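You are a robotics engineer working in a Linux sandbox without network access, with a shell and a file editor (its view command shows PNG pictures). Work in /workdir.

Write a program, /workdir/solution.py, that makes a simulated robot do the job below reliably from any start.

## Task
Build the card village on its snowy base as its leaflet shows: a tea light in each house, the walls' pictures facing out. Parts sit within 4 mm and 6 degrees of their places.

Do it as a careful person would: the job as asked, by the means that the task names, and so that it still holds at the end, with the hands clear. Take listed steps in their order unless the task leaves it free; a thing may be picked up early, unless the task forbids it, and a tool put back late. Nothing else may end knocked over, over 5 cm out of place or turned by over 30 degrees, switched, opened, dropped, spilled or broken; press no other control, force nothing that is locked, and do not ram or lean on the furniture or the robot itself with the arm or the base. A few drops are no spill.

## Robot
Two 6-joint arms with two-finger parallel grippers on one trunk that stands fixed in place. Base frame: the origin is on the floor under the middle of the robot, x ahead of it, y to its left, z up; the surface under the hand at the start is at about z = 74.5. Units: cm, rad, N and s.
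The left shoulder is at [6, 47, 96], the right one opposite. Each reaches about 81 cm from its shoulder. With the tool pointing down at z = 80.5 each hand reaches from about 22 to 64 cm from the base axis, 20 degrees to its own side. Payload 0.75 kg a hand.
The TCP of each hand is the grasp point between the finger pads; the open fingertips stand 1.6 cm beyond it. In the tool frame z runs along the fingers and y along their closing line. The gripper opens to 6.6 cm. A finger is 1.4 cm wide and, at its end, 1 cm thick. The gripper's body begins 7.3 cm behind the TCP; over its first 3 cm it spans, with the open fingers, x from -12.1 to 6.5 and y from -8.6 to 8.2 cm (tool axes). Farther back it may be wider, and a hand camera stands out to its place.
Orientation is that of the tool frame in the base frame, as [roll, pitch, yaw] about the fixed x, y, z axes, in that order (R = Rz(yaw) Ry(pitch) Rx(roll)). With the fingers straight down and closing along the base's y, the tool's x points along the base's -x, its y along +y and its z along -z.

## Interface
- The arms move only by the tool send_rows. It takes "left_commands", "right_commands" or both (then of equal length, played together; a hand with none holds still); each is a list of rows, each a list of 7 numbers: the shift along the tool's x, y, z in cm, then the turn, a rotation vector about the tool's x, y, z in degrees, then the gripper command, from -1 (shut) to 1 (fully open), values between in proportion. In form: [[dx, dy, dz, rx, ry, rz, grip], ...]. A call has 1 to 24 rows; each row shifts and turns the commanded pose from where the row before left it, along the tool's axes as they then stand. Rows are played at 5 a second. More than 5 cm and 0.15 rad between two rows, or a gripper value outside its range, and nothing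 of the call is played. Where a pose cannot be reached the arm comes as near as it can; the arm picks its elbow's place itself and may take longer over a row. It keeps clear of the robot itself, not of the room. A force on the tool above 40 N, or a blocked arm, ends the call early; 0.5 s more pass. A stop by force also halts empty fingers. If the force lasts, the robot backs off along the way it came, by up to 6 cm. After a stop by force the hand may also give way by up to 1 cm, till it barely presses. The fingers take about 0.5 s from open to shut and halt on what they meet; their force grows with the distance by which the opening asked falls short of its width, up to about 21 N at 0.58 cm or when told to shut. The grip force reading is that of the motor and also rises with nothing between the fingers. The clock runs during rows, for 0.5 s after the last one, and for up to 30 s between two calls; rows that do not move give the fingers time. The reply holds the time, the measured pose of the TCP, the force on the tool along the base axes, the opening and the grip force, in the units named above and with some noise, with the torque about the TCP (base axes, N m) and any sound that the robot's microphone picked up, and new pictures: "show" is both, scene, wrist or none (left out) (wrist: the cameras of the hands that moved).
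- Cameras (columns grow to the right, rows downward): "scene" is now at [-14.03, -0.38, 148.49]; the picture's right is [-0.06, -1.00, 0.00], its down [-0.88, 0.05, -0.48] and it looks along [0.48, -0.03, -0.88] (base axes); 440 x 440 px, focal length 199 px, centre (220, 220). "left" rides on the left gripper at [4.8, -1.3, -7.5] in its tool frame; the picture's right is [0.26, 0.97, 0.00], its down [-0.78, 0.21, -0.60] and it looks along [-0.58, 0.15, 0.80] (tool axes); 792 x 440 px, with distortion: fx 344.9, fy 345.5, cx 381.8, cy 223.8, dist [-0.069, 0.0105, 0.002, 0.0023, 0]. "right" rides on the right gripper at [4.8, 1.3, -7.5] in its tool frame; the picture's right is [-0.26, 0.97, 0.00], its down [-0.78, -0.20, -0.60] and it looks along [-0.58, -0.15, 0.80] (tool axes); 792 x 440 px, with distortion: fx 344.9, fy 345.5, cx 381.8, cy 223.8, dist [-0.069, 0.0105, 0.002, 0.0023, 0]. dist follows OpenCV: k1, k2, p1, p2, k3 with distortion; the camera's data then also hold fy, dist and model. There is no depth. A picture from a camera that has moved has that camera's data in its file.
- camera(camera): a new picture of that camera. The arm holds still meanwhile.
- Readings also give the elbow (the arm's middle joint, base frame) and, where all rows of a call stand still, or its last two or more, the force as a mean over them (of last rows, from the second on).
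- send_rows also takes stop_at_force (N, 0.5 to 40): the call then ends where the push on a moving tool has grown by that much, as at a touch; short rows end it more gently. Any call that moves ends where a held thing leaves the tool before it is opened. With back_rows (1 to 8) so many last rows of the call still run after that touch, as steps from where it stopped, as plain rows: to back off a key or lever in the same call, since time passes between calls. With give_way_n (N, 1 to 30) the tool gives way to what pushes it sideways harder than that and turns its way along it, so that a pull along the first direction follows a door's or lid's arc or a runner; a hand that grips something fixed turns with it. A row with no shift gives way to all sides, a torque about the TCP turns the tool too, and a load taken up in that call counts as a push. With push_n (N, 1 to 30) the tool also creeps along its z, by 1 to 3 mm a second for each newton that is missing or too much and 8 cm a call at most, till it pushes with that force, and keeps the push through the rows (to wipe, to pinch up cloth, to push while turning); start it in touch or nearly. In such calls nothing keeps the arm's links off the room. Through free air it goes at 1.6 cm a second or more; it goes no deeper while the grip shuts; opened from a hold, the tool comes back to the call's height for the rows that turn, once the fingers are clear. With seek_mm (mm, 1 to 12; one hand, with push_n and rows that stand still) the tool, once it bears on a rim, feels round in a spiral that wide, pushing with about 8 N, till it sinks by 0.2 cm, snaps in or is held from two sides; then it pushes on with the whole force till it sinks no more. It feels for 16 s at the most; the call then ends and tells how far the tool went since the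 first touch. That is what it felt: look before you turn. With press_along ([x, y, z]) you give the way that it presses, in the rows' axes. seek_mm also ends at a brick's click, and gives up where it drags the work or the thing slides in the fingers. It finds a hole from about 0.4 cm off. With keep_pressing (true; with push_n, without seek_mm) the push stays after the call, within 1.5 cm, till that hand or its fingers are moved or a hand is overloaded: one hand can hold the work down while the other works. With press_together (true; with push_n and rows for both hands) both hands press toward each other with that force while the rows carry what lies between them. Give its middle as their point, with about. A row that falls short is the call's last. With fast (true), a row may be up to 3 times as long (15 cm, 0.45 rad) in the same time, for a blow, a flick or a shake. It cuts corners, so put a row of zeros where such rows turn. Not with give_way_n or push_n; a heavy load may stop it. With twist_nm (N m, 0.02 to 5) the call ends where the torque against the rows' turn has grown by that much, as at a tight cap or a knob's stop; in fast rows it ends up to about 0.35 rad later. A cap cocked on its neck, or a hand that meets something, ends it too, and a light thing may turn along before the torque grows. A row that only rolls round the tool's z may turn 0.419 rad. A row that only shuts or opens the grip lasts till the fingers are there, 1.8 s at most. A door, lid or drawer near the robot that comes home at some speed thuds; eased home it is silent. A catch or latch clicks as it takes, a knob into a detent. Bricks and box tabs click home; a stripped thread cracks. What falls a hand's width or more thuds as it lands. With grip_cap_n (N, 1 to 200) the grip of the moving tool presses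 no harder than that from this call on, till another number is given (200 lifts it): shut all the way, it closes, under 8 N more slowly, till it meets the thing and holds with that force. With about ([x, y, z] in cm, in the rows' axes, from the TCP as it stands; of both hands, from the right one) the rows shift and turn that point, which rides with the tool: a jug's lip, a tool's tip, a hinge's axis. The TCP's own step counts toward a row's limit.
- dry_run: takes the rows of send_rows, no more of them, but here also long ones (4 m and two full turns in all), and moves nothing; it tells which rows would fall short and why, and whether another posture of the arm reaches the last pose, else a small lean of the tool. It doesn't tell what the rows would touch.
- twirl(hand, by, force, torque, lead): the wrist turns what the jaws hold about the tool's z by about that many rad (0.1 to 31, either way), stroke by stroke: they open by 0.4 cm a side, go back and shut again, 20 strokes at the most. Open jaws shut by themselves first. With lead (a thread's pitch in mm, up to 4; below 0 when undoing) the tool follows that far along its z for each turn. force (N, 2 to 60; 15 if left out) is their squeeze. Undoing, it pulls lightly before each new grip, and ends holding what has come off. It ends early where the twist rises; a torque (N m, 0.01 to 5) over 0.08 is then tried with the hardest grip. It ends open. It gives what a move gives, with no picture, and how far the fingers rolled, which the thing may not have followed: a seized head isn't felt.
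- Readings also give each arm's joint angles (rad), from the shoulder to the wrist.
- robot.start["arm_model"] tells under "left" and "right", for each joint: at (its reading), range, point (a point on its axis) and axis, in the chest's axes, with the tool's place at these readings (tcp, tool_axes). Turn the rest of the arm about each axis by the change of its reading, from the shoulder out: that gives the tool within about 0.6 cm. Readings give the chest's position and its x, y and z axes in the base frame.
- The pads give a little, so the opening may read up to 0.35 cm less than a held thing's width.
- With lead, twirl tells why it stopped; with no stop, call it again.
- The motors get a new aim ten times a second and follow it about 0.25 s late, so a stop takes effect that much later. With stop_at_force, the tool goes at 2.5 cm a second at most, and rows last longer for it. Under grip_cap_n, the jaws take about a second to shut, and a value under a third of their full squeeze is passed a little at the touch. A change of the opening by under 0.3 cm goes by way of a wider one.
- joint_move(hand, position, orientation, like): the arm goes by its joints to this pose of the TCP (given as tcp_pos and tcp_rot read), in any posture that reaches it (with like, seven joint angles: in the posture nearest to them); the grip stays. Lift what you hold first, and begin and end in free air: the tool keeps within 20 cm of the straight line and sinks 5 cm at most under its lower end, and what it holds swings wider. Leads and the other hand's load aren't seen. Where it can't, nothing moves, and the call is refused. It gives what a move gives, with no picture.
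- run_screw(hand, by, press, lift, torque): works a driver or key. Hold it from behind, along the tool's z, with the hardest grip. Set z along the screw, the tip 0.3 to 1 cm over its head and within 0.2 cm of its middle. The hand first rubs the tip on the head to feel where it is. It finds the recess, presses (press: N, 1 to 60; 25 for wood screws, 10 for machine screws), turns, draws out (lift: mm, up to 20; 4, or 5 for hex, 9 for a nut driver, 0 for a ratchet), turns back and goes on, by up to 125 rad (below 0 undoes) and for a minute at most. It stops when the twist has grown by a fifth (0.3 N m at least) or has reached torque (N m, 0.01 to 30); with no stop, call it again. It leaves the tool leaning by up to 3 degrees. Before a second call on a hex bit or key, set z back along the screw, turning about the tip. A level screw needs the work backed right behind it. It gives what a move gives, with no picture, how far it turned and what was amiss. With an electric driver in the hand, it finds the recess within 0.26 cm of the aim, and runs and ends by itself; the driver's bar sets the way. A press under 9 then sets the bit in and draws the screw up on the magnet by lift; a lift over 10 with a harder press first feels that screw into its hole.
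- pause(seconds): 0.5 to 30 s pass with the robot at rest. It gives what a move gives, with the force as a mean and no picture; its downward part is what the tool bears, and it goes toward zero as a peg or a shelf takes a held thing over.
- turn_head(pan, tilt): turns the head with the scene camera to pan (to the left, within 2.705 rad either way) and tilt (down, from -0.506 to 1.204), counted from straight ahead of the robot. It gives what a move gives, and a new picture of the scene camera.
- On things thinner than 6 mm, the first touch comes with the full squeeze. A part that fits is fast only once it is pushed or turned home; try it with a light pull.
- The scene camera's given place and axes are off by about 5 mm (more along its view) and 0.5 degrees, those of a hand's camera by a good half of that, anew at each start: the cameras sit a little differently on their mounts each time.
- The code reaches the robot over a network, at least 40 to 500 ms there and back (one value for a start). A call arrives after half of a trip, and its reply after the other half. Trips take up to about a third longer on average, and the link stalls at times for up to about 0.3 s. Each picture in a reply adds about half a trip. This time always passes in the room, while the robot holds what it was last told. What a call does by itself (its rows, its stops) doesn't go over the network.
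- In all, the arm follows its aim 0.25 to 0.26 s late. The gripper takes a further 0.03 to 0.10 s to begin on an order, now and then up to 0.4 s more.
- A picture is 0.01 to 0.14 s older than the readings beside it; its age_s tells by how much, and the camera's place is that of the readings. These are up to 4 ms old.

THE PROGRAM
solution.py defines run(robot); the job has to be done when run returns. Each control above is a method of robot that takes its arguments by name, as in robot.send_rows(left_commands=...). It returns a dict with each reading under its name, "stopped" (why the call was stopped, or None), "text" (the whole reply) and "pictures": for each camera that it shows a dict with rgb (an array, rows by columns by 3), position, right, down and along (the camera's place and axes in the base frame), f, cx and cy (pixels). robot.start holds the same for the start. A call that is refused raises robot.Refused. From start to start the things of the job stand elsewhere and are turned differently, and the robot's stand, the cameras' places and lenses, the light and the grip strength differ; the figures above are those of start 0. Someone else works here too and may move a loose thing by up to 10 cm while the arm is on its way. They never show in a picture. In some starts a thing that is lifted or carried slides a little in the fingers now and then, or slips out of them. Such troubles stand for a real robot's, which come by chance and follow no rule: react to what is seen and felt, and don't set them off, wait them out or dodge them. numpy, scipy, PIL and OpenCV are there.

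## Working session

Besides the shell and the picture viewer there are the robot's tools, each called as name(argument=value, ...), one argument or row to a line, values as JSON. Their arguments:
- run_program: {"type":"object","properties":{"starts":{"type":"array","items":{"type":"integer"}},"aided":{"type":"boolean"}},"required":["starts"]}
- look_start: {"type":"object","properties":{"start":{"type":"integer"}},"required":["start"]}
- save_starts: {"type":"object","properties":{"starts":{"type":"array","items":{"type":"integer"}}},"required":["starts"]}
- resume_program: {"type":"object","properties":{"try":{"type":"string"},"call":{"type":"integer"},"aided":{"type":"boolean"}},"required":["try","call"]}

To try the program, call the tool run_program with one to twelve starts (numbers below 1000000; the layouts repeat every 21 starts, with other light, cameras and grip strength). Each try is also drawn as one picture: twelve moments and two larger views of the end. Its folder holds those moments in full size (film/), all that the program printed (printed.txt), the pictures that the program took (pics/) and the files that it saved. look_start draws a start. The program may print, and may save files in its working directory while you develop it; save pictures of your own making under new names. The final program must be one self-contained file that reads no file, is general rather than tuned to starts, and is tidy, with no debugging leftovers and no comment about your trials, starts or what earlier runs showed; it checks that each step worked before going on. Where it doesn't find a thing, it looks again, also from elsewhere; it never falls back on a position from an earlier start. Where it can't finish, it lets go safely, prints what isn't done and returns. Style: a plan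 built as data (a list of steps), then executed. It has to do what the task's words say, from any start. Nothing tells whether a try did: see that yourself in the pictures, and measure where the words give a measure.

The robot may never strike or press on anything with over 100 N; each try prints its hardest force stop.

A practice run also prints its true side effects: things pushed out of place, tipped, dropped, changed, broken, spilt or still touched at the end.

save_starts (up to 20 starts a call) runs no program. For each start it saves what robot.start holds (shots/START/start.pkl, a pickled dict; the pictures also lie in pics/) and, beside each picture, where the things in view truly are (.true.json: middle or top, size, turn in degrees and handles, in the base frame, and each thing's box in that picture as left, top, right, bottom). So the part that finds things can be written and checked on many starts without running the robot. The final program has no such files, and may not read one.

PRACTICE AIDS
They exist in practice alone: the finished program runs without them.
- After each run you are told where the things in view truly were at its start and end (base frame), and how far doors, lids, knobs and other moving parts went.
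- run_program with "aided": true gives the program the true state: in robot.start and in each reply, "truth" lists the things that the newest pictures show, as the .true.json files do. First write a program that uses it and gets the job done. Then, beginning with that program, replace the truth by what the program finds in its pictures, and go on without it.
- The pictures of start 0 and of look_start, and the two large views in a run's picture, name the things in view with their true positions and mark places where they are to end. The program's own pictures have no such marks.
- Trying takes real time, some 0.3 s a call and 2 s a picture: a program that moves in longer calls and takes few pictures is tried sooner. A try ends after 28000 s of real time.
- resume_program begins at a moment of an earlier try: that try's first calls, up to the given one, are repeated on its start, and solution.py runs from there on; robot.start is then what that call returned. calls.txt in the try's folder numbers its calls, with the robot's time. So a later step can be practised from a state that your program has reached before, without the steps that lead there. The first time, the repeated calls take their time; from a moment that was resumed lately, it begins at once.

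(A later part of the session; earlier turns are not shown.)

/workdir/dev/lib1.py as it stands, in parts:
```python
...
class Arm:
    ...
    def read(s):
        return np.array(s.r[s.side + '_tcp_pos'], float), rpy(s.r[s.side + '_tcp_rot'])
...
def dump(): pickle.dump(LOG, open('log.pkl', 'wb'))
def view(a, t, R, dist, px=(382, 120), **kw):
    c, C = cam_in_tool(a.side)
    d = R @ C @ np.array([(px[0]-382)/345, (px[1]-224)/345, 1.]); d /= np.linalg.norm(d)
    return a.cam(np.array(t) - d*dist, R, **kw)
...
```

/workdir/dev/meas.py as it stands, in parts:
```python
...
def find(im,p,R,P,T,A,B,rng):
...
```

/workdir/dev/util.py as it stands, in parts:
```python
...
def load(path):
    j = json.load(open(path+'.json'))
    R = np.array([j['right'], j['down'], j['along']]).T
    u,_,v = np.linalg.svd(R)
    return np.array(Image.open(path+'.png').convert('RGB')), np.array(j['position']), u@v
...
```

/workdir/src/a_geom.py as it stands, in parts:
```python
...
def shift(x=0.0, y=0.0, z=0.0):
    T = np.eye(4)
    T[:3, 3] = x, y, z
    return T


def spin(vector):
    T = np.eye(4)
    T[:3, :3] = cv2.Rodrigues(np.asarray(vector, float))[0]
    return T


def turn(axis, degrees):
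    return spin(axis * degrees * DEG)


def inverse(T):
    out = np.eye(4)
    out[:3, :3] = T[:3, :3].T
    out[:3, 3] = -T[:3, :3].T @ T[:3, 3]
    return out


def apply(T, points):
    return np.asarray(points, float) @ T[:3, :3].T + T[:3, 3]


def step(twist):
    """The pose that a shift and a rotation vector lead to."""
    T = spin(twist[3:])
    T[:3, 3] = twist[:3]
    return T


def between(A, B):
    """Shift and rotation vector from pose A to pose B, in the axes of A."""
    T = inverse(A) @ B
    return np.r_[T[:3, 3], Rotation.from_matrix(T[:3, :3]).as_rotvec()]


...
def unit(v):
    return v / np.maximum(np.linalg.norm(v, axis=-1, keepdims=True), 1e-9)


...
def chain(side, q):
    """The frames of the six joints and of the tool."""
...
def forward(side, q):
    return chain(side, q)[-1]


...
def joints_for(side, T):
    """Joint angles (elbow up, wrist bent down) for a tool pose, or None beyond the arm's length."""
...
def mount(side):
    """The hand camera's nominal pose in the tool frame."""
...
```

```bash
cd /workdir; cat > src/b_shapes.py <<'EOF'

# ---------------------------------------------------------------- what the things look like

RED, BLUE, FIR, MINT = (165, 38, 34), (75, 135, 175), (38, 108, 60), (145, 178, 148)
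WHITE, CREAM, YELLOW, GOLD = (220, 220, 218), (225, 218, 198), (225, 192, 85), (205, 152, 35)
WOOD, GRAVEL, RING, KRAFT, CUT = (190, 155, 105), (150, 135, 112), (175, 160, 135), (170, 140, 100), (175, 165, 150)
BRICK, DOOR, SHADE = (125, 52, 42), (62, 38, 28), (60, 55, 48)

BOARD = 1.4             # thickness of the base and of the rack
CARD = 0.3              # thickness of a card
TAB = 0.8               # length of the tab under a card
PLOTS = {"red": (-4.9, 1.2), "blue": (4.9, 1.2)}
LAWNS = {"red": (-12.6, -2.2), "blue": (12.6, -2.2)}
WALL_OFFSET = 2.95      # from the middle of a plot to its slots
EAVES = {"red": 5.0, "blue": 7.0}
GABLE = 3.15            # height of a gable above the eaves
PAINT = {"red": RED, "blue": BLUE}
TAB_WIDTH = {"door": 4.0, "gable": 2.8, "window": 3.4, "short": 3.0}


def rectangle(x, y, half_x, half_y):
    return np.array([(x - half_x, y - half_y), (x + half_x, y - half_y),
                     (x + half_x, y + half_y), (x - half_x, y + half_y)])


def circle(x, y, radius, count=48, arc=360):
    angles = np.linspace(0, arc * DEG, count, endpoint=arc < 360)
    return np.c_[x + radius * np.cos(angles), y + radius * np.sin(angles)]


def mirrored(right_half):
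    """The whole outline of a shape that is symmetric about x = 0."""
    half = np.array(right_half, float)
    return np.vstack([half, half[half[:, 0] > 0][::-1] * (-1, 1)])


def flat(points, z=0.0):
    return np.c_[points, np.full(len(points), z)]


class Shape:
    """A thing as a camera sees it: coloured edges, and triangles that hide what lies behind."""

    def __init__(self):
        self.edges = np.zeros((0, 15))      # point, tangent, face normal, colour inside, colour outside
        self.triangles = np.zeros((0, 3, 3))

    def line(self, frame, corners, inside, outside=None, closed=True, gap=0.3):
        """Edges in the plane z = 0 of a frame, seen from +z, with the inside to their left."""
        corners = np.asarray(corners, float)
        ends = np.roll(corners, -1, 0)
        for a, b in list(zip(corners, ends))[:None if closed else -1]:
            count = max(1, round(np.linalg.norm(b - a) / gap))
            points = apply(frame, flat(a + (b - a) * (np.arange(count)[:, None] + 0.5) / count))
            rest = np.r_[frame[:3, :2] @ unit(b - a), frame[:3, 2], inside, outside or (np.nan,) * 3]
            self.edges = np.vstack([self.edges, np.c_[points, np.tile(rest, (count, 1))]])

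    def sheet(self, frame, corners):
        """A convex plate that hides what is behind it."""
        p = apply(frame, flat(np.asarray(corners, float)))
        self.triangles = np.vstack([self.triangles, [(p[0], p[i], p[i + 1]) for i in range(1, len(p) - 1)]])


def base_shape():
    shape, top = Shape(), np.eye(4)
    shape.line(top, rectangle(0, 0, 16, 5.75), WHITE, WOOD, gap=0.6)
    for colour, (x, y) in PLOTS.items():
        for quarter in range(4):
            shape.line(shift(x, y) @ turn(Z, 90 * quarter), [(-3.1, -3.5), (3.1, -3.5)], PAINT[colour], WHITE, False)
        for side, kind in ((0, "door"), (90, "window"), (180, "gable"), (270, "window")):
            mouth = rectangle(0, -WALL_OFFSET, TAB_WIDTH[kind] / 2 + 0.16, 0.285)
            shape.line(shift(x, y) @ turn(Z, side), mouth[::-1], PAINT[colour], WHITE)
        for side in (-1, 1):
            shape.line(top, [(x + 1.1 * side, -4 - 1.6 * side), (x + 1.1 * side, -4 + 1.6 * side)], GRAVEL, WHITE, False)
        shape.line(shift(x, y, 0.4), circle(0, 0, 2.35), RING)
        shape.line(top, circle(*LAWNS[colour], 2.305), MINT, WHITE)
    return shape


def card_outline(kind, colour):
    if kind == "short":
        return mirrored([(1.5, -TAB), (1.5, 0), (2.7, 0), (2.7, 0.25), (1.62, 2.2), (2.25, 2.2), (1.25, 4.2),
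                         (1.75, 4.2), (0.78, 6.0), (0.45, 6.0), (0.18, 5.4), (0.18, 3.0)])
    if kind == "tall":
        return mirrored([(0, 3.0), (0.18, 3.0), (0.18, 0.6), (0.45, 0), (2.7, 0), (2.7, 0.25), (1.72, 2.2), (2.3, 2.2),
                         (1.32, 4.2), (1.8, 4.2), (0.9, 6.0), (1.3, 6.0), (0.65, 7.6), (0.9, 7.6), (0, 9.2)])
    tab, eaves = TAB_WIDTH[kind] / 2, EAVES[colour]
    top = [(2.75, 0), (2.75, eaves)] if kind == "window" else [(3.1, 0), (3.1, eaves + 0.05), (0, eaves + GABLE)]
    return mirrored([(tab, -TAB), (tab, 0)] + top)


def card_shape(kind, colour):
    """Card frame: x along the card, z up from its shoulders, the picture on the side of -y."""
    shape, outline = Shape(), card_outline(kind, colour)
    front = turn(X, 90) @ shift(z=CARD / 2)
    paint = PAINT.get(colour, FIR)
    shape.line(front, outline, paint)
    shape.line(turn(Z, 180) @ front, outline, KRAFT if colour else FIR)
    if kind == "window":
        rows = (2.55,) if colour == "red" else (2.15, 5.15)
    else:
        rows = (5.15,) if (kind, colour) == ("door", "blue") else ()
    for x, z in itertools.product((-1.4, 1.4), rows):
        shape.line(front, rectangle(x, z, 0.8, 0.95)[::-1], paint, WHITE)
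    if kind == "door":
        arch = np.vstack([(1.2, 0.1), circle(0, 2.35, 1.2, 13, 180), (-1.2, 0.1)])
        shape.line(front, arch[::-1], paint, WHITE, False)
    if kind == "gable":
        shape.line(front, circle(0, EAVES[colour] + 0.25, 0.95, 24)[::-1], paint, WHITE)
    hull = cv2.convexHull(outline[outline[:, 1] >= 0].astype(np.float32))[:, 0]
    shape.sheet(turn(X, 90), hull)
    return shape

EOF
cat > src/c_vision.py <<'EOF'

# ---------------------------------------------------------------- fitting shapes to pictures

def tint(rgb):
    """Hue and saturation of colours, whatever their brightness."""
    logs = np.log(np.maximum(rgb, 0) + 12.0)
    return logs[..., ::2] - logs[..., 1:2]


def likeness(seen, wanted, spread=0.2):
    """How well seen colours fit wanted ones, from 0 to 1."""
    want = tint(wanted)
    width = spread * (1 + np.linalg.norm(want, axis=-1))
    hue = ((tint(seen) - want) ** 2).sum(-1) / width ** 2
    level = np.log((seen.max(-1) + 5) / (wanted.max(-1) + 5))
    return np.exp(-0.5 * (hue + (np.maximum(abs(level + 0.2) - 0.5, 0) / 0.25) ** 2))


class Body:
    """Anything whose pose is estimated: a thing on the table or a hand."""

    def __init__(self, name, pose, shape=None):
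        self.name, self.pose, self.shape = name, pose, shape or Shape()


class Tie:
    """The belief that a body stands at anchor.pose @ offset (or at offset), give or take sigma (cm, degrees)."""

    def __init__(self, body, offset, sigma, anchor=None):
        self.body, self.offset, self.anchor = body, offset, anchor
        self.sigma = np.repeat(sigma, 6 // len(sigma)) * np.repeat([1, DEG], 3)


class View:
    """A picture, taken by a camera that rides on a body."""

    def __init__(self, picture, body, mounting, balance=1.0):
        self.body, self.mounting = body, mounting
        self.image = cv2.GaussianBlur((picture["rgb"] * balance).astype(np.float32), (0, 0), 0.7)
        self.focal = np.array([picture["f"], picture.get("fy", picture["f"])])
        self.centre = np.array([picture["cx"], picture["cy"]])
        self.distortion = picture.get("dist", np.zeros(5))
        self.size = np.array(self.image.shape[1::-1])

    @property
    def pose(self):
        return self.body.pose @ self.mounting

    def pixels(self, points):
        """Where points of the room lie in the picture; far outside it if they are out of sight."""
        local = apply(inverse(self.pose), points)
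        depth = np.maximum(local[..., 2], 0.5)
        x, y = np.clip(local[..., 0] / depth, -1.8, 1.8), np.clip(local[..., 1] / depth, -1.8, 1.8)
        k1, k2, p1, p2, _ = self.distortion
        r2 = x * x + y * y
        scale = 1 + r2 * (k1 + k2 * r2)
        bent = np.stack([x * scale + 2 * p1 * x * y + p2 * (r2 + 2 * x * x),
                         y * scale + 2 * p2 * x * y + p1 * (r2 + 2 * y * y)], -1)
        return np.where(local[..., 2:] > 0.5, bent * self.focal + self.centre, -1e3)

    def shows(self, pixels, border=3):
        return ((pixels > border) & (pixels < self.size - 1 - border)).all(-1)

    def colours(self, pixels):
        grid = pixels.reshape(-1, pixels.shape[-2], 2).astype(np.float32)
        parts = [cv2.remap(self.image, grid[i:i + 30000], None, cv2.INTER_LINEAR, borderMode=cv2.BORDER_REPLICATE)
                 for i in range(0, len(grid), 30000)]
        return np.vstack(parts).reshape(*pixels.shape[:-1], 3)

    def hidden(self, points, triangles, slack=0.35):
        """Which points lie behind any of the triangles."""
        if not len(triangles) or not len(points):
            return np.zeros(len(points), bool)
        eye = self.pose[:3, 3]
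        rays, corners = points - eye, triangles - eye
        volume = np.linalg.det(corners)
        walls = np.cross(corners, np.roll(corners, -1, 1)) * np.sign(volume)[:, None, None]
        sides = (rays @ walls.reshape(-1, 3).T).reshape(len(rays), -1, 3)
        reach = 1 - slack / np.linalg.norm(rays, axis=1)
        return ((sides.min(2) > 0) & (sides.sum(2) * reach[:, None] > abs(volume))).any(1)


class Edges:
    """The edges of some bodies that a view should show, and where the picture has them."""

    def __init__(self, view, bodies, blockers):
        self.view, self.bodies = view, bodies
        eye = view.pose[:3, 3]
        meshes = {b: apply(b.pose, b.shape.triangles) for b in blockers}
        rows, owners = [np.zeros((0, 15))], [np.zeros(0, int)]
        for index, body in enumerate(bodies):
            edges = body.shape.edges
            points = apply(body.pose, edges[:, :3])
            facing = (unit(eye - points) * (edges[:, 6:9] @ body.pose[:3, :3].T)).sum(1) > 0.04
            keep = np.flatnonzero(facing & view.shows(view.pixels(points)))
            others = [mesh for b, mesh in meshes.items() if b is not body or b.shape.hides_itself]
            keep = keep[~view.hidden(points[keep], np.vstack([np.zeros((0, 3, 3))] + others))]
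            rows.append(edges[keep])
            owners.append(np.full(len(keep), index))
        self.rows, self.owner = np.vstack(rows), np.concatenate(owners)
        points, tangents, normals = self.placed(0), self.placed(3), self.placed(6)
        self.start = view.pixels(points)
        along = unit(view.pixels(points + 0.01 * tangents) - self.start)
        self.inward = along[:, ::-1] * (1, -1)

    def placed(self, column):
        """Points (column 0) or directions of the edges in the room."""
        poses = np.array([b.pose for b in self.bodies])[self.owner]
        turned = np.einsum("nij,nj->ni", poses[:, :3, :3], self.rows[:, column:column + 3])
        return turned + poses[:, :3, 3] if column == 0 else turned

    def scores(self, reach):
        """For each edge, how much each place across it, up to reach pixels off, looks like that edge."""
        offsets = np.arange(-reach - 3, reach + 3.1, 0.5)
        seen = self.view.colours(self.start[:, None] + offsets[:, None] * self.inward[:, None])
        inside, outside = self.rows[:, None, 9:12], self.rows[:, None, 12:15]
        change = seen[:, 7:-5] - seen[:, 5:-7]
        strength = np.linalg.norm(change, axis=-1)
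        like = likeness(seen, inside)
        within, beyond = like[:, 10:-2], like[:, 2:-10]
        agree = np.maximum((unit(change) * unit(np.nan_to_num(inside - outside))).sum(-1), 0)
        differ = np.maximum(1 - beyond / np.maximum(within, 0.05), 0.1)
        known = np.isfinite(outside[..., 0])
        trust = within * np.where(known, agree ** 2, differ)
        return offsets[6:-6], strength * np.where(known, agree, 1), trust

    def match(self, reach):
        """Finds each edge within reach pixels: sets its offset and the weight of the find."""
        offsets, strength, trust = self.scores(reach + 0.5)
        before, here, after = strength[:, :-2], strength[:, 1:-1], strength[:, 2:]
        quality = ((here >= before) & (here > after)) * trust[:, 1:-1] * here ** 2 / (here ** 2 + 64)
        best = (quality * np.sqrt(here) * np.exp(-(offsets[1:-1] / reach) ** 2)).argmax(1)
        at = np.arange(len(best)), best
        bow = np.minimum(before[at] - 2 * here[at] + after[at], -1e-6)
        self.found = offsets[1:-1][best] + 0.25 * np.clip((before[at] - after[at]) / bow, -1, 1)
        self.weight = np.where(quality[at] > 0.1, quality[at], 0)

    def errors(self):
        """Each edge's distance from its find in pixels, and how that changes as its point moves in the room."""
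        points = self.placed(0)
        pixels = self.view.pixels(points)
        slopes = np.stack([((self.view.pixels(points + 0.01 * axis) - pixels) * self.inward).sum(1) / 0.01
                           for axis in (X, Y, Z)], 1)
        return ((pixels - self.start) * self.inward).sum(1) - self.found, slopes, points


def leverage(pose, points, slopes):
    """Carries slopes at points over to a twist of the pose that the points ride on."""
    R = pose[:3, :3]
    return np.c_[slopes @ R, np.cross(points - pose[:3, 3], slopes) @ R]


def adjoint(T):
    R = T[:3, :3]
    return np.block([[R, np.cross(T[:3, 3], R.T).T], [np.zeros((3, 3)), R]])


def solve(sets, ties, scale):
    """One robust least-squares step for all tied bodies; returns the covariance of each."""
    free = list(dict.fromkeys(tie.body for tie in ties))
    slot = {body: slice(6 * i, 6 * i + 6) for i, body in enumerate(free)}
    rows, errors = [], []
    for tie in ties:
        J = np.zeros((6, 6 * len(free)))
        J[:, slot[tie.body]] = np.eye(6)
        if tie.anchor in slot:
            J[:, slot[tie.anchor]] = -adjoint(inverse(tie.offset))
        expected = tie.offset if tie.anchor is None else tie.anchor.pose @ tie.offset
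        rows.append(J / tie.sigma[:, None])
        errors.append(between(expected, tie.body.pose) / tie.sigma)
    for edges in sets:
        error, slopes, points = edges.errors()
        J = np.zeros((len(error), 6 * len(free)))
        if edges.view.body in slot:
            J[:, slot[edges.view.body]] -= leverage(edges.view.body.pose, points, slopes)
        for index, body in enumerate(edges.bodies):
            if body in slot:
                own = edges.owner == index
                J[own, slot[body]] += leverage(body.pose, points[own], slopes[own])
        weight = np.sqrt(edges.weight) / (1 + (error / scale) ** 2) / max(scale, 0.8)
        rows.append(J * weight[:, None])
        errors.append(error * weight)
    J, error = np.vstack(rows), np.concatenate(errors)
    covariance = np.linalg.inv(J.T @ J)
    change = -covariance @ (J.T @ error)
    for body in free:
        body.pose = body.pose @ step(change[slot[body]])
    return {body: covariance[slot[body], slot[body]] for body in free}


def fit(views, bodies, blockers, ties, reaches):
    """Moves the tied bodies till the shapes match the pictures, searching ever more narrowly."""
    for reach in reaches:
        sets = [edges for edges in (Edges(view, bodies, blockers) for view in views) if len(edges.rows)]
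        for edges in sets:
            edges.match(reach)
        for scale in (reach / 1.5, reach / 2.5, reach / 3):
            covariance = solve(sets, ties, scale)
    return sets, covariance


def support(sets, body):
    """How many of a body's edges the pictures confirm, and how many they should show."""
    good = total = 0
    for edges in sets:
        own = edges.owner == (edges.bodies.index(body) if body in edges.bodies else -1)
        good += (own & (edges.weight > 0) & (abs(edges.errors()[0]) < 1.0)).sum()
        total += own.sum()
    return good, total


def slide(view, bodies, blockers, reach):
    """The shift of the picture, up to reach pixels, that best lays the shapes' colours on it."""
    edges = Edges(view, bodies, blockers)
    if not len(edges.rows):
        return np.zeros(2)
    every = slice(None, None, max(1, len(edges.rows) // 250))
    start, inward, inside = edges.start[every], edges.inward[every], edges.rows[every, 9:12]
    best = np.zeros(2)
    for span, pitch in ((reach, 4), (4, 1)):
        grid = best + np.array(list(itertools.product(np.arange(-span, span + 1, pitch), repeat=2)))
        within, beyond = (likeness(view.colours(start + grid[:, None] + d * inward), inside) for d in (pitch + 1, -pitch - 1))
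        score = (within * (1 - beyond)).sum(1) * (1 - 0.2 * (grid ** 2).sum(1) / reach ** 2)
        best = grid[score.argmax()]
    return best

EOF
sed -i 's/        self.triangles = np.zeros((0, 3, 3))/        self.triangles = np.zeros((0, 3, 3))\n        self.hides_itself = False/' src/b_shapes.py
cat > dev/common.py <<'EOF'
import sys, pickle, glob, json, time
from PIL import Image
for _f in sorted(glob.glob('/workdir/src/[a-z]_*.py')): exec(compile(open(_f).read(), _f, 'exec'))
np.set_printoptions(suppress=True, precision=3, linewidth=220)
def rd(r, side):
    T = shift(*r[side+'_tcp_pos']); T[:3,:3] = Rotation.from_euler('xyz', r[side+'_tcp_rot']).as_matrix(); return T
def save(im, name='tmp/a.png'): Image.fromarray(np.ascontiguousarray(np.clip(im,0,255).astype(np.uint8))).save(name)
def overlay(edges, k=2):
    im = cv2.resize(np.clip(edges.view.image,0,255).astype(np.uint8), None, fx=k, fy=k, interpolation=cv2.INTER_CUBIC)
    e, _, pts = edges.errors(); px = edges.view.pixels(pts)
    for p, w, x in zip(px, edges.weight, e):
        c = (0,255,0) if w > 0 and abs(x) < 1 else (255,255,0) if w > 0 else (255,0,255)
        cv2.circle(im, tuple(int(round(v*16)) for v in (p+0.5)*k-0.5), 16, c, -1, cv2.LINE_AA, 4)
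    return im
EOF
cat > dev/id1.py <<'EOF'
exec(open('dev/common.py').read())
front=[('window','red'),('short',None),('window','blue'),('door','red'),('short',None),('window','red')]
back=[('door','blue'),('tall',None),('gable','red'),('window','blue'),('gable','blue'),('tall',None)]
seats=[(k,-22.05+8.4*i,-3.1) for i,k in enumerate(front)]+[(k,-19.95+8.4*i,3.1) for i,k in enumerate(back)]
def world(truth):
    b=[t for t in truth if t['name']=='village base'][0]
    base=Body('base',shift(*b['centre'][:2],TABLE+BOARD)@turn(Z,b['yaw']),base_shape())
    g={t['size'][2]:np.array(t['centre'][:2]) for t in truth if t['name']=='gable wall'}
    d={t['size'][2]:np.array(t['centre'][:2]) for t in truth if t['name']=='door wall'}
    v=g[11.0]-d[11.0]; R=shift(*g[9.0],TABLE+BOARD)@turn(Z,np.degrees(np.arctan2(v[1],v[0])))@shift(3.15,-3.1)
    rack=Body('rack',R)
    cards=[Body(str(k),R@shift(u,v,-0.8 if k[0]=='tall' else 0),card_shape(*k)) for k,u,v in seats]
    return base,rack,cards
if __name__=='__main__':
  for s in (0,1,9):
    L=pickle.load(open(f'runs/006_start{s}/log.pkl','rb'))
    tr=[]
    for c in ('scene','left','right'): tr+=json.load(open(f'shots/{s}/pics/000_{c}.true.json'))['things']
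    base,rack,cards=world(tr); out=[]; t0=time.time()
    offs=[inverse(rack.pose)@c.pose for c in cards]
    for i,l in enumerate(L):
        side=l['side']; pic=l['r'].get('pictures',{}).get(side)
        if pic is None: continue
        T=rd(l['r'],side); hand=Body('hand',T); v=View(pic,hand,mount(side))
        d=slide(v,[base]+cards,cards,48)/v.focal
        hand.pose=T@v.mounting@spin([d[1],-d[0],0])@inverse(v.mounting)
        ties=[Tie(hand,T,(1.5,6)),Tie(rack,rack.pose,(0.05,0.05,0.01,0.01,0.01,0.1))]+[Tie(c,o,(0.03,0.02,0.01,1,0.1,0.2),rack) for c,o in zip(cards,offs)]
        sets,cov=fit([v],[base]+cards,cards,ties,(16,10,6,4,2.5,1.5))
        sp=support(sets,base); e=between(T,hand.pose)
        Cm=np.eye(4); Cm[:3,:3]=l['R']; Cm[:3,3]=l['p']
        out.append(dict(side=side,tag=l['tag'],T=T,true=hand.pose,cov=cov[hand],q=np.delete(l['r'][side+'_joint angles'],2),cmd=Cm,sp=sp,F=l['r'][side+'_force']))
        if s==0 and i<24 or sp[0]<0.45*sp[1]: print(s,i,side,l['tag'],sp,e[:3],e[3:]/DEG,np.sqrt(np.diag(cov[hand]))[:3])
        if s==1 and i==3: save(overlay(sets[0]))
    print(time.time()-t0)
    pickle.dump(out,open(f'tmp/id{s}.pkl','wb'))
EOF
python3 dev/id1.py
```

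```text
0 1 left big (np.int64(613), np.int64(645)) [-0.438  0.044 -0.452] [-2.073  0.497 -0.817] [0.017 0.024 0.017]
0 2 left big (np.int64(657), np.int64(689)) [ 1.     0.277 -0.302] [ 1.181  1.377 -1.094] [0.023 0.038 0.034]
0 3 left big (np.int64(641), np.int64(718)) [ 0.732 -0.264 -0.63 ] [ 1.65  -0.454 -0.981] [0.021 0.026 0.026]
0 4 left big (np.int64(681), np.int64(730)) [ 1.023  0.24  -0.281] [ 1.46   1.27  -0.928] [0.012 0.025 0.02 ]
0 5 left big (np.int64(662), np.int64(772)) [-0.19   0.42  -0.618] [-1.486  1.248 -0.835] [0.018 0.017 0.015]
0 6 left big (np.int64(633), np.int64(717)) [-0.067  0.321 -0.612] [-1.297  1.486 -0.908] [0.019 0.015 0.011]
0 7 left big (np.int64(615), np.int64(644)) [ 0.892  0.033 -0.677] [ 1.558  0.76  -0.857] [0.025 0.038 0.028]
0 8 left big (np.int64(661), np.int64(772)) [-0.377  0.608 -0.091] [-1.742  0.781 -1.058] [0.018 0.027 0.018]
0 9 left big (np.int64(702), np.int64(732)) [ 0.985 -0.03  -0.429] [ 1.687  0.749 -1.036] [0.016 0.024 0.023]
0 10 left small (np.int64(703), np.int64(732)) [ 0.976 -0.027 -0.447] [ 1.597  0.695 -0.999] [0.016 0.024 0.023]
0 11 left small (np.int64(700), np.int64(732)) [ 0.97  -0.021 -0.444] [ 1.658  0.74  -0.992] [0.016 0.024 0.023]
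0 12 left small (np.int64(704), np.int64(732)) [ 1.008 -0.012 -0.436] [ 1.618  0.722 -1.008] [0.016 0.024 0.023]
0 13 left small (np.int64(704), np.int64(732)) [ 1.    -0.036 -0.423] [ 1.576  0.767 -1.014] [0.016 0.024 0.023]
0 14 left small (np.int64(701), np.int64(730)) [ 0.983 -0.021 -0.414] [ 1.578  0.689 -0.999] [0.016 0.024 0.022]
0 15 left small (np.int64(699), np.int64(729)) [ 0.995 -0.015 -0.45 ] [ 1.579  0.7   -0.982] [0.015 0.023 0.022]
0 16 left small (np.int64(698), np.int64(732)) [ 0.996 -0.    -0.444] [ 1.607  0.667 -0.991] [0.016 0.023 0.022]
0 17 left small (np.int64(702), np.int64(735)) [ 0.988 -0.026 -0.44 ] [ 1.64   0.757 -0.996] [0.016 0.024 0.023]
0 18 left small (np.int64(700), np.int64(734)) [ 0.995 -0.028 -0.425] [ 1.617  0.757 -0.996] [0.016 0.024 0.023]
0 19 left small (np.int64(700), np.int64(734)) [ 0.986 -0.015 -0.46 ] [ 1.701  0.728 -0.999] [0.016 0.024 0.023]
0 20 left big (np.int64(549), np.int64(560)) [ 1.124 -0.156 -0.419] [ 1.832  0.278 -0.84 ] [0.038 0.044 0.027]
0 21 left big (np.int64(673), np.int64(747)) [-0.222  0.714 -0.173] [-1.707  0.815 -1.365] [0.018 0.019 0.021]
0 22 left big (np.int64(614), np.int64(772)) [-0.571  0.547 -0.122] [-1.865  0.418 -1.241] [0.021 0.031 0.023]
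0 23 left big (np.int64(652), np.int64(699)) [ 0.036  0.465 -0.511] [-0.954  1.64  -0.876] [0.024 0.017 0.011]
47.01523685455322
1 4 left big (np.int64(198), np.int64(708)) [-0.278 -0.341 -0.974] [ 0.446  0.051 -2.158] [0.052 0.059 0.074]
1 40 left big (np.int64(198), np.int64(664)) [ 0.621 -0.154 -0.584] [ 1.415  0.242 -4.111] [0.04  0.051 0.08 ]
1 41 left big (np.int64(84), np.int64(630)) [ 1.119 -0.085 -0.365] [ 0.985 -0.801 -2.247] [0.059 0.063 0.077]
43.566081285476685
38.25283694267273
```

View /workdir/tmp/a.png

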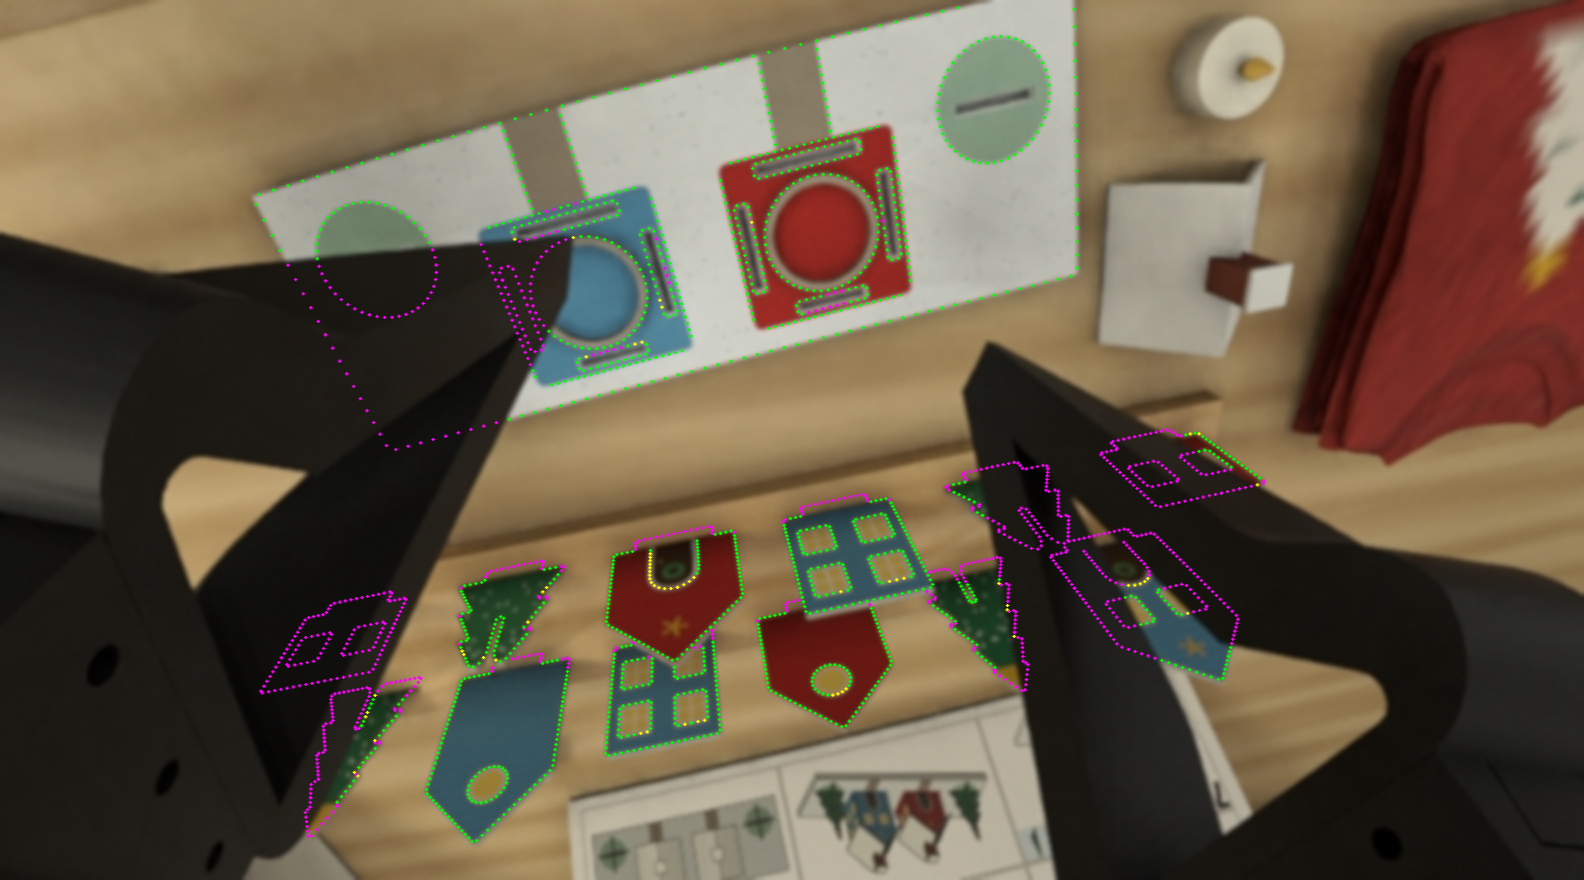

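```bash
cd /workdir; cat > dev/id2.py <<'EOF'
exec(open('dev/common.py').read())
from scipy.optimize import least_squares
def grav(side,q):
    F=chain(side,q)
    masses=[(1,0.8,(F[1][:3,3]+F[2][:3,3])/2),(2,0.6,(F[2][:3,3]+F[3][:3,3])/2),(4,0.2,F[3][:3,3]),(5,0.75,apply(F[6],[-1,0,-10]))]
    t=np.zeros(6)
    for i in range(6):
        ax=F[i][:3,1] if i in (1,2,4) else -SIGN[side]*F[i][:3,2]
        for j,m,c in masses:
            if j>=i: t[i]+=ax@np.cross((c-F[i][:3,3])/100,[0,0,-9.81*m])
    return t
for s in (0,1,9):
  D=pickle.load(open(f'tmp/id{s}.pkl','rb'))
  for side in SIGN:
    d=[x for x in D if x['side']==side and x['sp'][0]>0.6*x['sp'][1] and x['tag']=='big']
    Q=[joints_for(side,x['T']) for x in d]; G=[grav(side,q) for q in Q]
    S=[np.tanh((joints_for(side,x['cmd'])-q)/0.002) for x,q in zip(d,Q)]
    for name,use in (('off',(1,0,0,0)),('off+g',(1,1,0,0)),('off+sat',(1,0,1,0)),('off+g+sat',(1,1,1,0)),('off+g+dir',(1,1,0,1))):
        def f(p):
            out=[]
            W=step(np.r_[p[30:33],0,0,p[33]*DEG])
            for x,q,g,sg in zip(d,Q,G,S):
                dq=(p[:6]+use[1]*p[6:12]*g+use[2]*p[12:18]*np.tanh(g/0.05)+use[3]*p[18:24]*sg)*DEG
                e=between(W@forward(side,q+dq)@step(p[24:30]*np.repeat([1,DEG],3)),x['true'])
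                out.append(np.r_[e[:3]/0.05,e[3:]/DEG/0.1])
            return np.r_[np.concatenate(out),p[:24]/3,p[24:27]/0.3,p[27:30]/0.3,p[30:34]/[0.1,0.1,0.1,0.5]]
        r=least_squares(f,np.zeros(34),loss='soft_l1'); e=r.fun[:6*len(d)].reshape(-1,6)*np.repeat([0.05,0.1],3); p=r.x
        print(s,side,name,'rms',np.sqrt((e**2).mean(0)).round(2), *( ['off',p[:6].round(1),'g',p[6:12].round(1),'sat',p[12:18].round(1),'mnt',p[24:30].round(2),'W',p[30:].round(2)] if name=='off+g+sat' else []))
EOF
python3 dev/id2.py
```

```text
0 left off rms [0.04 0.04 0.06 0.09 0.11 0.05]
0 left off+g rms [0.04 0.04 0.06 0.08 0.1  0.05]
0 left off+sat rms [0.03 0.04 0.06 0.08 0.1  0.05]
0 left off+g+sat rms [0.04 0.04 0.06 0.08 0.1  0.05] off [-1.1 -0.1 -0.1  0.7  1.7  0.5] g [-0.  -0.   0.2  0.2 -0.6 -0. ] sat [-0.  -0.1 -0.1  0.   0.1 -0. ] mnt [ 0.33 -0.18 -0.3  -0.03  0.08 -0.01] W [ 0.03  0.08  0.03 -0.85]
0 left off+g+dir rms [0.03 0.03 0.05 0.08 0.09 0.05]
0 right off rms [0.02 0.02 0.02 0.06 0.08 0.04]
0 right off+g rms [0.02 0.02 0.03 0.06 0.08 0.04]
0 right off+sat rms [0.02 0.02 0.02 0.06 0.08 0.04]
0 right off+g+sat rms [0.02 0.02 0.03 0.06 0.08 0.04] off [-0.9 -0.1 -0.1  2.2  0.6  1.5] g [ 0.   0.   0.1 -0.1 -0.   0. ] sat [ 0.  -0.1 -0.1 -0.  -0.  -0. ] mnt [-0.12 -0.   -0.13 -0.31 -0.48  0.01] W [ 0.03 -0.3  -0.03  0.43]
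0 right off+g+dir rms [0.02 0.02 0.03 0.06 0.08 0.04]
1 left off rms [0.03 0.03 0.03 0.07 0.08 0.04]
1 left off+g rms [0.03 0.03 0.03 0.07 0.08 0.04]
1 left off+sat rms [0.03 0.03 0.03 0.07 0.08 0.04]
1 left off+g+sat rms [0.03 0.03 0.03 0.07 0.08 0.04] off [-0.9  0.  -0.4  1.3  1.6  3.6] g [-0.  -0.   0.2  0.1  0.   0. ] sat [ 0.   0.  -0.4  0.  -0.  -0.1] mnt [ 0.11 -0.2  -0.69  0.04  0.02 -0.02] W [ 0.04  0.37 -0.01 -0.73]
1 left off+g+dir rms [0.03 0.03 0.03 0.07 0.08 0.04]
1 right off rms [0.02 0.03 0.03 0.06 0.05 0.04]
1 right off+g rms [0.02 0.03 0.03 0.05 0.05 0.04]
1 right off+sat rms [0.02 0.03 0.03 0.06 0.05 0.04]
1 right off+g+sat rms [0.02 0.03 0.03 0.05 0.05 0.04] off [ 0.5  0.   0.  -0.2 -1.7 -3.5] g [ 0.  -0.   0.1 -0.2 -0.1  0.1] sat [ 0.  0.  0.  0. -0. -0.] mnt [ 0.12  0.05 -0.01  0.3   0.14 -0.02] W [-0.03  0.34  0.   -0.8 ]
1 right off+g+dir rms [0.02 0.03 0.03 0.05 0.05 0.04]
9 left off rms [0.04 0.04 0.07 0.08 0.1  0.09]
9 left off+g rms [0.04 0.04 0.06 0.08 0.09 0.09]
9 left off+sat rms [0.04 0.04 0.07 0.08 0.1  0.09]
9 left off+g+sat rms [0.04 0.03 0.06 0.08 0.09 0.09] off [-0.1  0.1 -1.   3.4 -1.9 -1. ] g [ 0.  -0.1  0.5 -0.  -0.3 -0. ] sat [-0.   0.1 -1.  -0.  -0.   0. ] mnt [ 0.06  0.17  0.29  0.18 -0.1   0.01] W [-0.01  0.26 -0.02  1.03]
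9 left off+g+dir rms [0.04 0.03 0.06 0.07 0.09 0.09]
9 right off rms [0.01 0.02 0.03 0.05 0.06 0.04]
9 right off+g rms [0.01 0.02 0.03 0.05 0.05 0.04]
9 right off+sat rms [0.01 0.02 0.03 0.05 0.05 0.04]
9 right off+g+sat rms [0.01 0.02 0.03 0.05 0.05 0.04] off [ 1.2  0.1 -0.2 -2.1 -1.3 -0.4] g [-0.  -0.   0.1  0.1  0.  -0. ] sat [-0.   0.1 -0.2  0.  -0.  -0.1] mnt [ 0.23 -0.12  0.06 -0.13  0.06 -0.  ] W [-0.03  0.24 -0.05 -0.47]
9 right off+g+dir rms [0.01 0.02 0.03 0.05 0.05 0.04]
```

```bash
cd /workdir; cat > dev/id3.py <<'EOF'
exec(open('dev/common.py').read())
for s in (0,9):
  D=pickle.load(open(f'tmp/id{s}.pkl','rb'))
  prev=None
  for i,x in enumerate(D[:34] if s==0 else D[-34:]):
    side=x['side']; qc=joints_for(side,x['cmd']); q=joints_for(side,x['T'])
    if prev is not None: print(s,x['tag'][:3],'dcmd',((qc-prev[0])*1000).round(0),'dq',((q-prev[1])*1000).round(0) if x['tag']=='small' else '','cmd-q',((qc-q)*1000).round(1), 'q-qr',((q-x['q'])*1000).round(1) if i<4 else '')
    prev=qc,q
EOF
python3 dev/id3.py
```

```text
0 big dcmd [  -79.  -432.   590.    37.  -346. -2220.] dq  cmd-q [ -9.6 -20.9   4.6  11.5   1.5  -8.4] q-qr [-0.5 -2.5  3.7 -0.2 -4.6  1. ]
0 big dcmd [ -399.    74.    17.   502.     0. -1110.] dq  cmd-q [-5.6  9.6  4.4  5.3  0.6 -9.7] q-qr [-0.8 -1.4  1.7 -0.1 -1.3 -0. ]
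0 big dcmd [ 376.   98. -109. -658.   61. 1059.] dq  cmd-q [ -0.6   7.6 -14.7   5.5   5.7  -0.6] q-qr [-0.4  0.1  0.4 -0.2 -1.3  2.4]
0 big dcmd [  -3.  352. -680.  385.  241. 1696.] dq  cmd-q [-1.6 -1.7  7.   7.2 -1.9  3.5] q-qr 
0 big dcmd [-129. -255.  470.   64. -193. -130.] dq  cmd-q [ -1.6 -18.1   0.9   8.3   2.2  -4.9] q-qr 
0 big dcmd [ -182.    71.  -255.   118.   227. -1949.] dq  cmd-q [ -5.5  -9.1  17.    2.8 -13.1 -11.2] q-qr 
0 big dcmd [ 685. -160.  501. -814. -388. 2398.] dq  cmd-q [ -0.9 -27.2   6.6   9.2  -2.9  -4.5] q-qr 
0 big dcmd [ -502.   -91.    20.   516.    79. -2411.] dq  cmd-q [ -1.3 -17.6  -0.6   4.    1.6  -5.3] q-qr 
0 sma dcmd [-3.  4. -7.  0.  3. -3.] dq [-0.  0. -1.  0.  1. -3.] cmd-q [ -4.5 -13.6  -6.6   4.1   3.7  -5.6] q-qr 
0 sma dcmd [-3.  4. -7.  0.  3. -3.] dq [-0. -1.  1.  0. -0. -2.] cmd-q [ -7.6  -8.  -15.3   4.2   6.7  -6.9] q-qr 
0 sma dcmd [ 3. -4.  7. -0. -3.  3.] dq [ 1.  1. -2.  0.  2.  1.] cmd-q [ -4.9 -12.9  -5.8   4.1   2.3  -4. ] q-qr 
0 sma dcmd [ 3. -4.  7. -0. -3.  3.] dq [-1. -0. -1.  1. -4. -1.] cmd-q [ -0.7 -17.    2.2   2.9   3.4   0.5] q-qr 
0 sma dcmd [  0.   4.  10.  -0. -14.   1.] dq [  0.  -1.  10.  -1. -14.   1.] cmd-q [ -1.2 -12.    1.4   4.1   3.5  -0.2] q-qr 
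0 sma dcmd [  0.   5.   9.  -0. -14.   1.] dq [  0.   1.   7.   0. -12.   0.] cmd-q [-1.2 -8.1  3.9  3.8  1.3 -0. ] q-qr 
0 sma dcmd [ 0. -5. -9.  0. 14. -1.] dq [ 1. -1.  1. -1. 10.  0.] cmd-q [ -1.7 -12.1  -6.3   4.5   5.6  -1. ] q-qr 
0 sma dcmd [  0.  -4. -10.   0.  14.  -1.] dq [-1. -1. -4.  1. 13. -1.] cmd-q [ -0.9 -15.6 -12.2   3.6   6.5  -0.1] q-qr 
0 sma dcmd [-2. -6. 10.  0. -4. -2.] dq [-0. -3. -1.  0.  1. -0.] cmd-q [ -3.2 -18.7  -0.7   3.4   0.9  -2.1] q-qr 
0 sma dcmd [  2.   6. -10.  -0.   4.   2.] dq [ 0. -2.  2. -1. -1.  1.] cmd-q [ -1.3 -10.9 -12.7   4.8   6.7  -0.7] q-qr 
0 big dcmd [  92.  320. -702.  -64.  323. -258.] dq  cmd-q [  3.7 -18.8  37.    6.3 -23.1  -2. ] q-qr 
0 big dcmd [  134.  -734.  1493.  -377. -1116.  2526.] dq  cmd-q [  4.9 -14.    6.3  11.5  -6.6  -6. ] q-qr 
0 big dcmd [ 312.  475. -741. -121.  531.  350.] dq  cmd-q [ -1.4   5.7 -18.1  14.    0.5  -6.3] q-qr 
0 big dcmd [-511.   93. -312.  626.  327. -884.] dq  cmd-q [ 1.   1.9  2.4  7.  -8.8 -6.2] q-qr 
0 big dcmd [ 180. -411.  794. -286. -714. -817.] dq  cmd-q [  5.2 -19.4   6.5  13.4  -2.7 -18.4] q-qr 
0 big dcmd [-185.  476. -899.  271.  813. -662.] dq  cmd-q [ -3.9   2.6  -5.5   7.3  -1.1 -11.2] q-qr 
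0 big dcmd [-132. -148.  280.  207. -244. -322.] dq  cmd-q [ -3.9 -28.5  17.1  13.6  -5.4 -15.4] q-qr 
0 big dcmd [ 162.   29. -189. -174.  147.  375.] dq  cmd-q [-2.6 -3.4  8.6  4.9 -9.2  1.9] q-qr 
0 big dcmd [ 262. -162.  345. -359. -112. 2458.] dq  cmd-q [  2.8 -21.1   8.9   8.8  -3.    4.6] q-qr 
0 sma dcmd [-4.  2. -3.  0.  0. -4.] dq [ 0. -0.  1. -0. -1.  0.] cmd-q [ -1.3 -18.9   4.5   9.2  -2.2  -0.1] q-qr 
0 sma dcmd [-4.  2. -3.  0.  0. -4.] dq [ 0. -1.  2. -1. -3.  1.] cmd-q [ -5.5 -15.5  -1.1  10.4   0.5  -5. ] q-qr 
0 sma dcmd [ 4. -2.  3. -0. -0.  4.] dq [-0. -0.  1. -0. -0.  0.] cmd-q [ -1.5 -17.1   1.7  10.    0.7  -0.8] q-qr 
0 sma dcmd [ 4. -2.  3. -0. -0.  4.] dq [ 0.  1.  2. -1.  2.  1.] cmd-q [  2.5 -19.8   3.3  10.4  -1.7   2.8] q-qr 
0 sma dcmd [  0.   4.  10.  -1. -14.   5.] dq [ -0.  -1.  10.  -1. -13.   5.] cmd-q [  2.5 -14.1   3.    9.9  -2.    2.3] q-qr 
0 sma dcmd [  0.   5.  10.  -1. -13.   5.] dq [  0.  -1.  12.  -1. -16.   5.] cmd-q [ 2.3 -8.3  0.7  9.9  0.7  1.9] q-qr 
9 sma dcmd [  0.   2.  13.  -0. -15.   0.] dq [ -0.   0.  13.  -0. -14.  -0.] cmd-q [  2.4 -21.4  30.7  -5.7 -18.4   3.9] q-qr [-0.6  0.2  1.4 -0.4 -0.5  3. ]
9 sma dcmd [  0.   2.  12.  -0. -15.   0.] dq [  1.   0.   6.  -1. -11.  -1.] cmd-q [  1.6 -19.4  36.9  -4.5 -21.7   5.2] q-qr [ 0.2  0.4  0.7 -1.6  0.1  2. ]
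9 sma dcmd [  0.  -2. -12.   0.  15.  -0.] dq [-1.  1. -1.  1. 12.  0.] cmd-q [  2.2 -22.8  25.8  -5.4 -19.3   4.7] q-qr [-0.4  1.5 -2.8 -0.6  0.4  0.2]
9 sma dcmd [  0.  -2. -13.   0.  15.  -0.] dq [ 0. -1. -3. -1. 12.  1.] cmd-q [  2.  -23.3  15.8  -4.8 -15.7   3.3] q-qr 
9 sma dcmd [  2.  12. -22.  -0.  11.   1.] dq [ -1.  -0. -22.   1.   8.  -2.] cmd-q [  4.3 -11.6  15.6  -6.2 -13.1   6.6] q-qr 
9 sma dcmd [ -2. -12.  22.   0. -11.  -1.] dq [ 1. -1.  6. -0. -7.  1.] cmd-q [  1.7 -22.2  31.9  -5.5 -16.9   4.1] q-qr 
9 big dcmd [   34.   -74.   151.  -184.   -15. -1705.] dq  cmd-q [  2.6 -31.4  23.7  -1.4  -9.5  -6.8] q-qr 
9 big dcmd [-290. -497.  697.  480. -291. 1176.] dq  cmd-q [ -4.6 -21.3  12.4  -4.4  -5.2   7.1] q-qr 
9 big dcmd [ 221.  429. -694. -168.  410. -269.] dq  cmd-q [ -2.3  -0.8   7.   -0.8 -12.2 -13. ] q-qr 
9 big dcmd [  -42.    13.   -69.  -223.   220. -2005.] dq  cmd-q [-2.3 -5.7  8.4 -4.3 -4.4 -6.6] q-qr 
9 big dcmd [-212. -373.  789.  361. -680.  559.] dq  cmd-q [  1.  -21.7  14.6  -7.9  -9.6  16.3] q-qr 
9 big dcmd [ 299.   -1. -122. -232.   62. 1559.] dq  cmd-q [  1.  -12.9  -7.9   2.1   0.5   0.3] q-qr 
9 big dcmd [-174.  427. -837.  152.  796. -456.] dq  cmd-q [  0.7  -6.8  14.9  -0.2 -11.3 -10.1] q-qr 
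9 big dcmd [  28. -253.  477.  -21. -679. 1400.] dq  cmd-q [  4.4 -26.3  18.5  -5.2 -12.3   6. ] q-qr 
9 big dcmd [  107.   392.  -575.  -265.   649. -1369.] dq  cmd-q [  3.5 -11.4  25.2  -7.1 -14.5  -5.9] q-qr 
9 sma dcmd [ -3.  10. -20.  -1.   9.  -4.] dq [ -0.  10. -20.  -1.   9.  -3.] cmd-q [  0.6 -11.4  25.3  -7.2 -14.7  -6.9] q-qr 
9 sma dcmd [ -3.  11. -21.  -1.  10.  -4.] dq [ -0.  27. -54.  -7.  31.  -8.] cmd-q [ -2.3 -27.9  58.4  -1.  -35.7  -3.1] q-qr 
9 sma dcmd [  3. -11.  21.   1. -10.   4.] dq [  0.  -6.  28.  -1. -20.   1.] cmd-q [  0.4 -32.7  51.2   0.4 -25.2   0.6] q-qr 
9 sma dcmd [  3. -10.  20.   1.  -9.   4.] dq [ -0.  -3.  26.   1. -13.  -1.] cmd-q [  3.4 -40.   45.3   0.3 -21.5   5.6] q-qr 
9 sma dcmd [  0.  -3.  22.   1. -19.   2.] dq [  1.   0.  12.  -1. -13.   1.] cmd-q [  2.  -43.3  55.6   2.  -28.1   7.2] q-qr 
9 sma dcmd [  0.  -2.  20.   0. -18.   2.] dq [ -0.  -8.  38.   1. -27.   3.] cmd-q [  2.3 -37.4  37.8   0.9 -19.3   6.3] q-qr 
9 sma dcmd [  0.   2. -20.  -0.  18.  -2.] dq [ 0.  2. -7.  1. 15. -0.] cmd-q [  2.1 -37.9  24.8  -0.2 -16.2   4.1] q-qr 
9 sma dcmd [  0.   3. -22.  -1.  19.  -2.] dq [  1.   1. -23.  -3.  20.   1.] cmd-q [  1.3 -35.7  25.3   2.3 -16.6   0.4] q-qr 
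9 sma dcmd [  2.  18. -34.  -0.  17.  -0.] dq [  0.   6. -60.   1.  30.   0.] cmd-q [  2.9 -24.6  51.    1.2 -30.   -0.3] q-qr 
9 sma dcmd [ -2. -18.  34.   0. -17.   0.] dq [  0.  -4.  29.   1. -19.   0.] cmd-q [  1.1 -38.6  56.3   0.8 -27.2  -0.3] q-qr 
9 big dcmd [ -251.  -125.   227.   276.  -161. -1065.] dq  cmd-q [  0.3 -29.4  19.9  -5.   -7.6 -10. ] q-qr 
9 big dcmd [ 450. -350.  611. -437. -584.  795.] dq  cmd-q [ -2.1 -19.8   9.   -2.   -4.6   6.1] q-qr 
9 big dcmd [-311.  300. -464.  466.  306.  667.] dq  cmd-q [ -0.5  -2.6   8.   -1.8 -10.6   4.7] q-qr 
9 big dcmd [ 235. -345.  577. -408. -408. -507.] dq  cmd-q [ -0.5 -18.7   8.4   2.8  -3.9  -9.9] q-qr 
9 big dcmd [ 181.  306. -576. -119.  546.  377.] dq  cmd-q [-2.7 -1.6  7.2  0.9 -8.3 12.1] q-qr 
9 big dcmd [   1. -217.  473. -162. -379.  483.] dq  cmd-q [  0.5 -22.1  15.9  -2.8  -7.1   9.3] q-qr 
9 big dcmd [-227.  289. -560.  228.  561. -955.] dq  cmd-q [ 0.1 -5.3 12.   1.1 -7.6  1.4] q-qr 
9 big dcmd [  100.  -512.  1017.  -199. -1115.   827.] dq  cmd-q [  5.  -15.1   8.9  -3.4  -1.3  10.4] q-qr 
```

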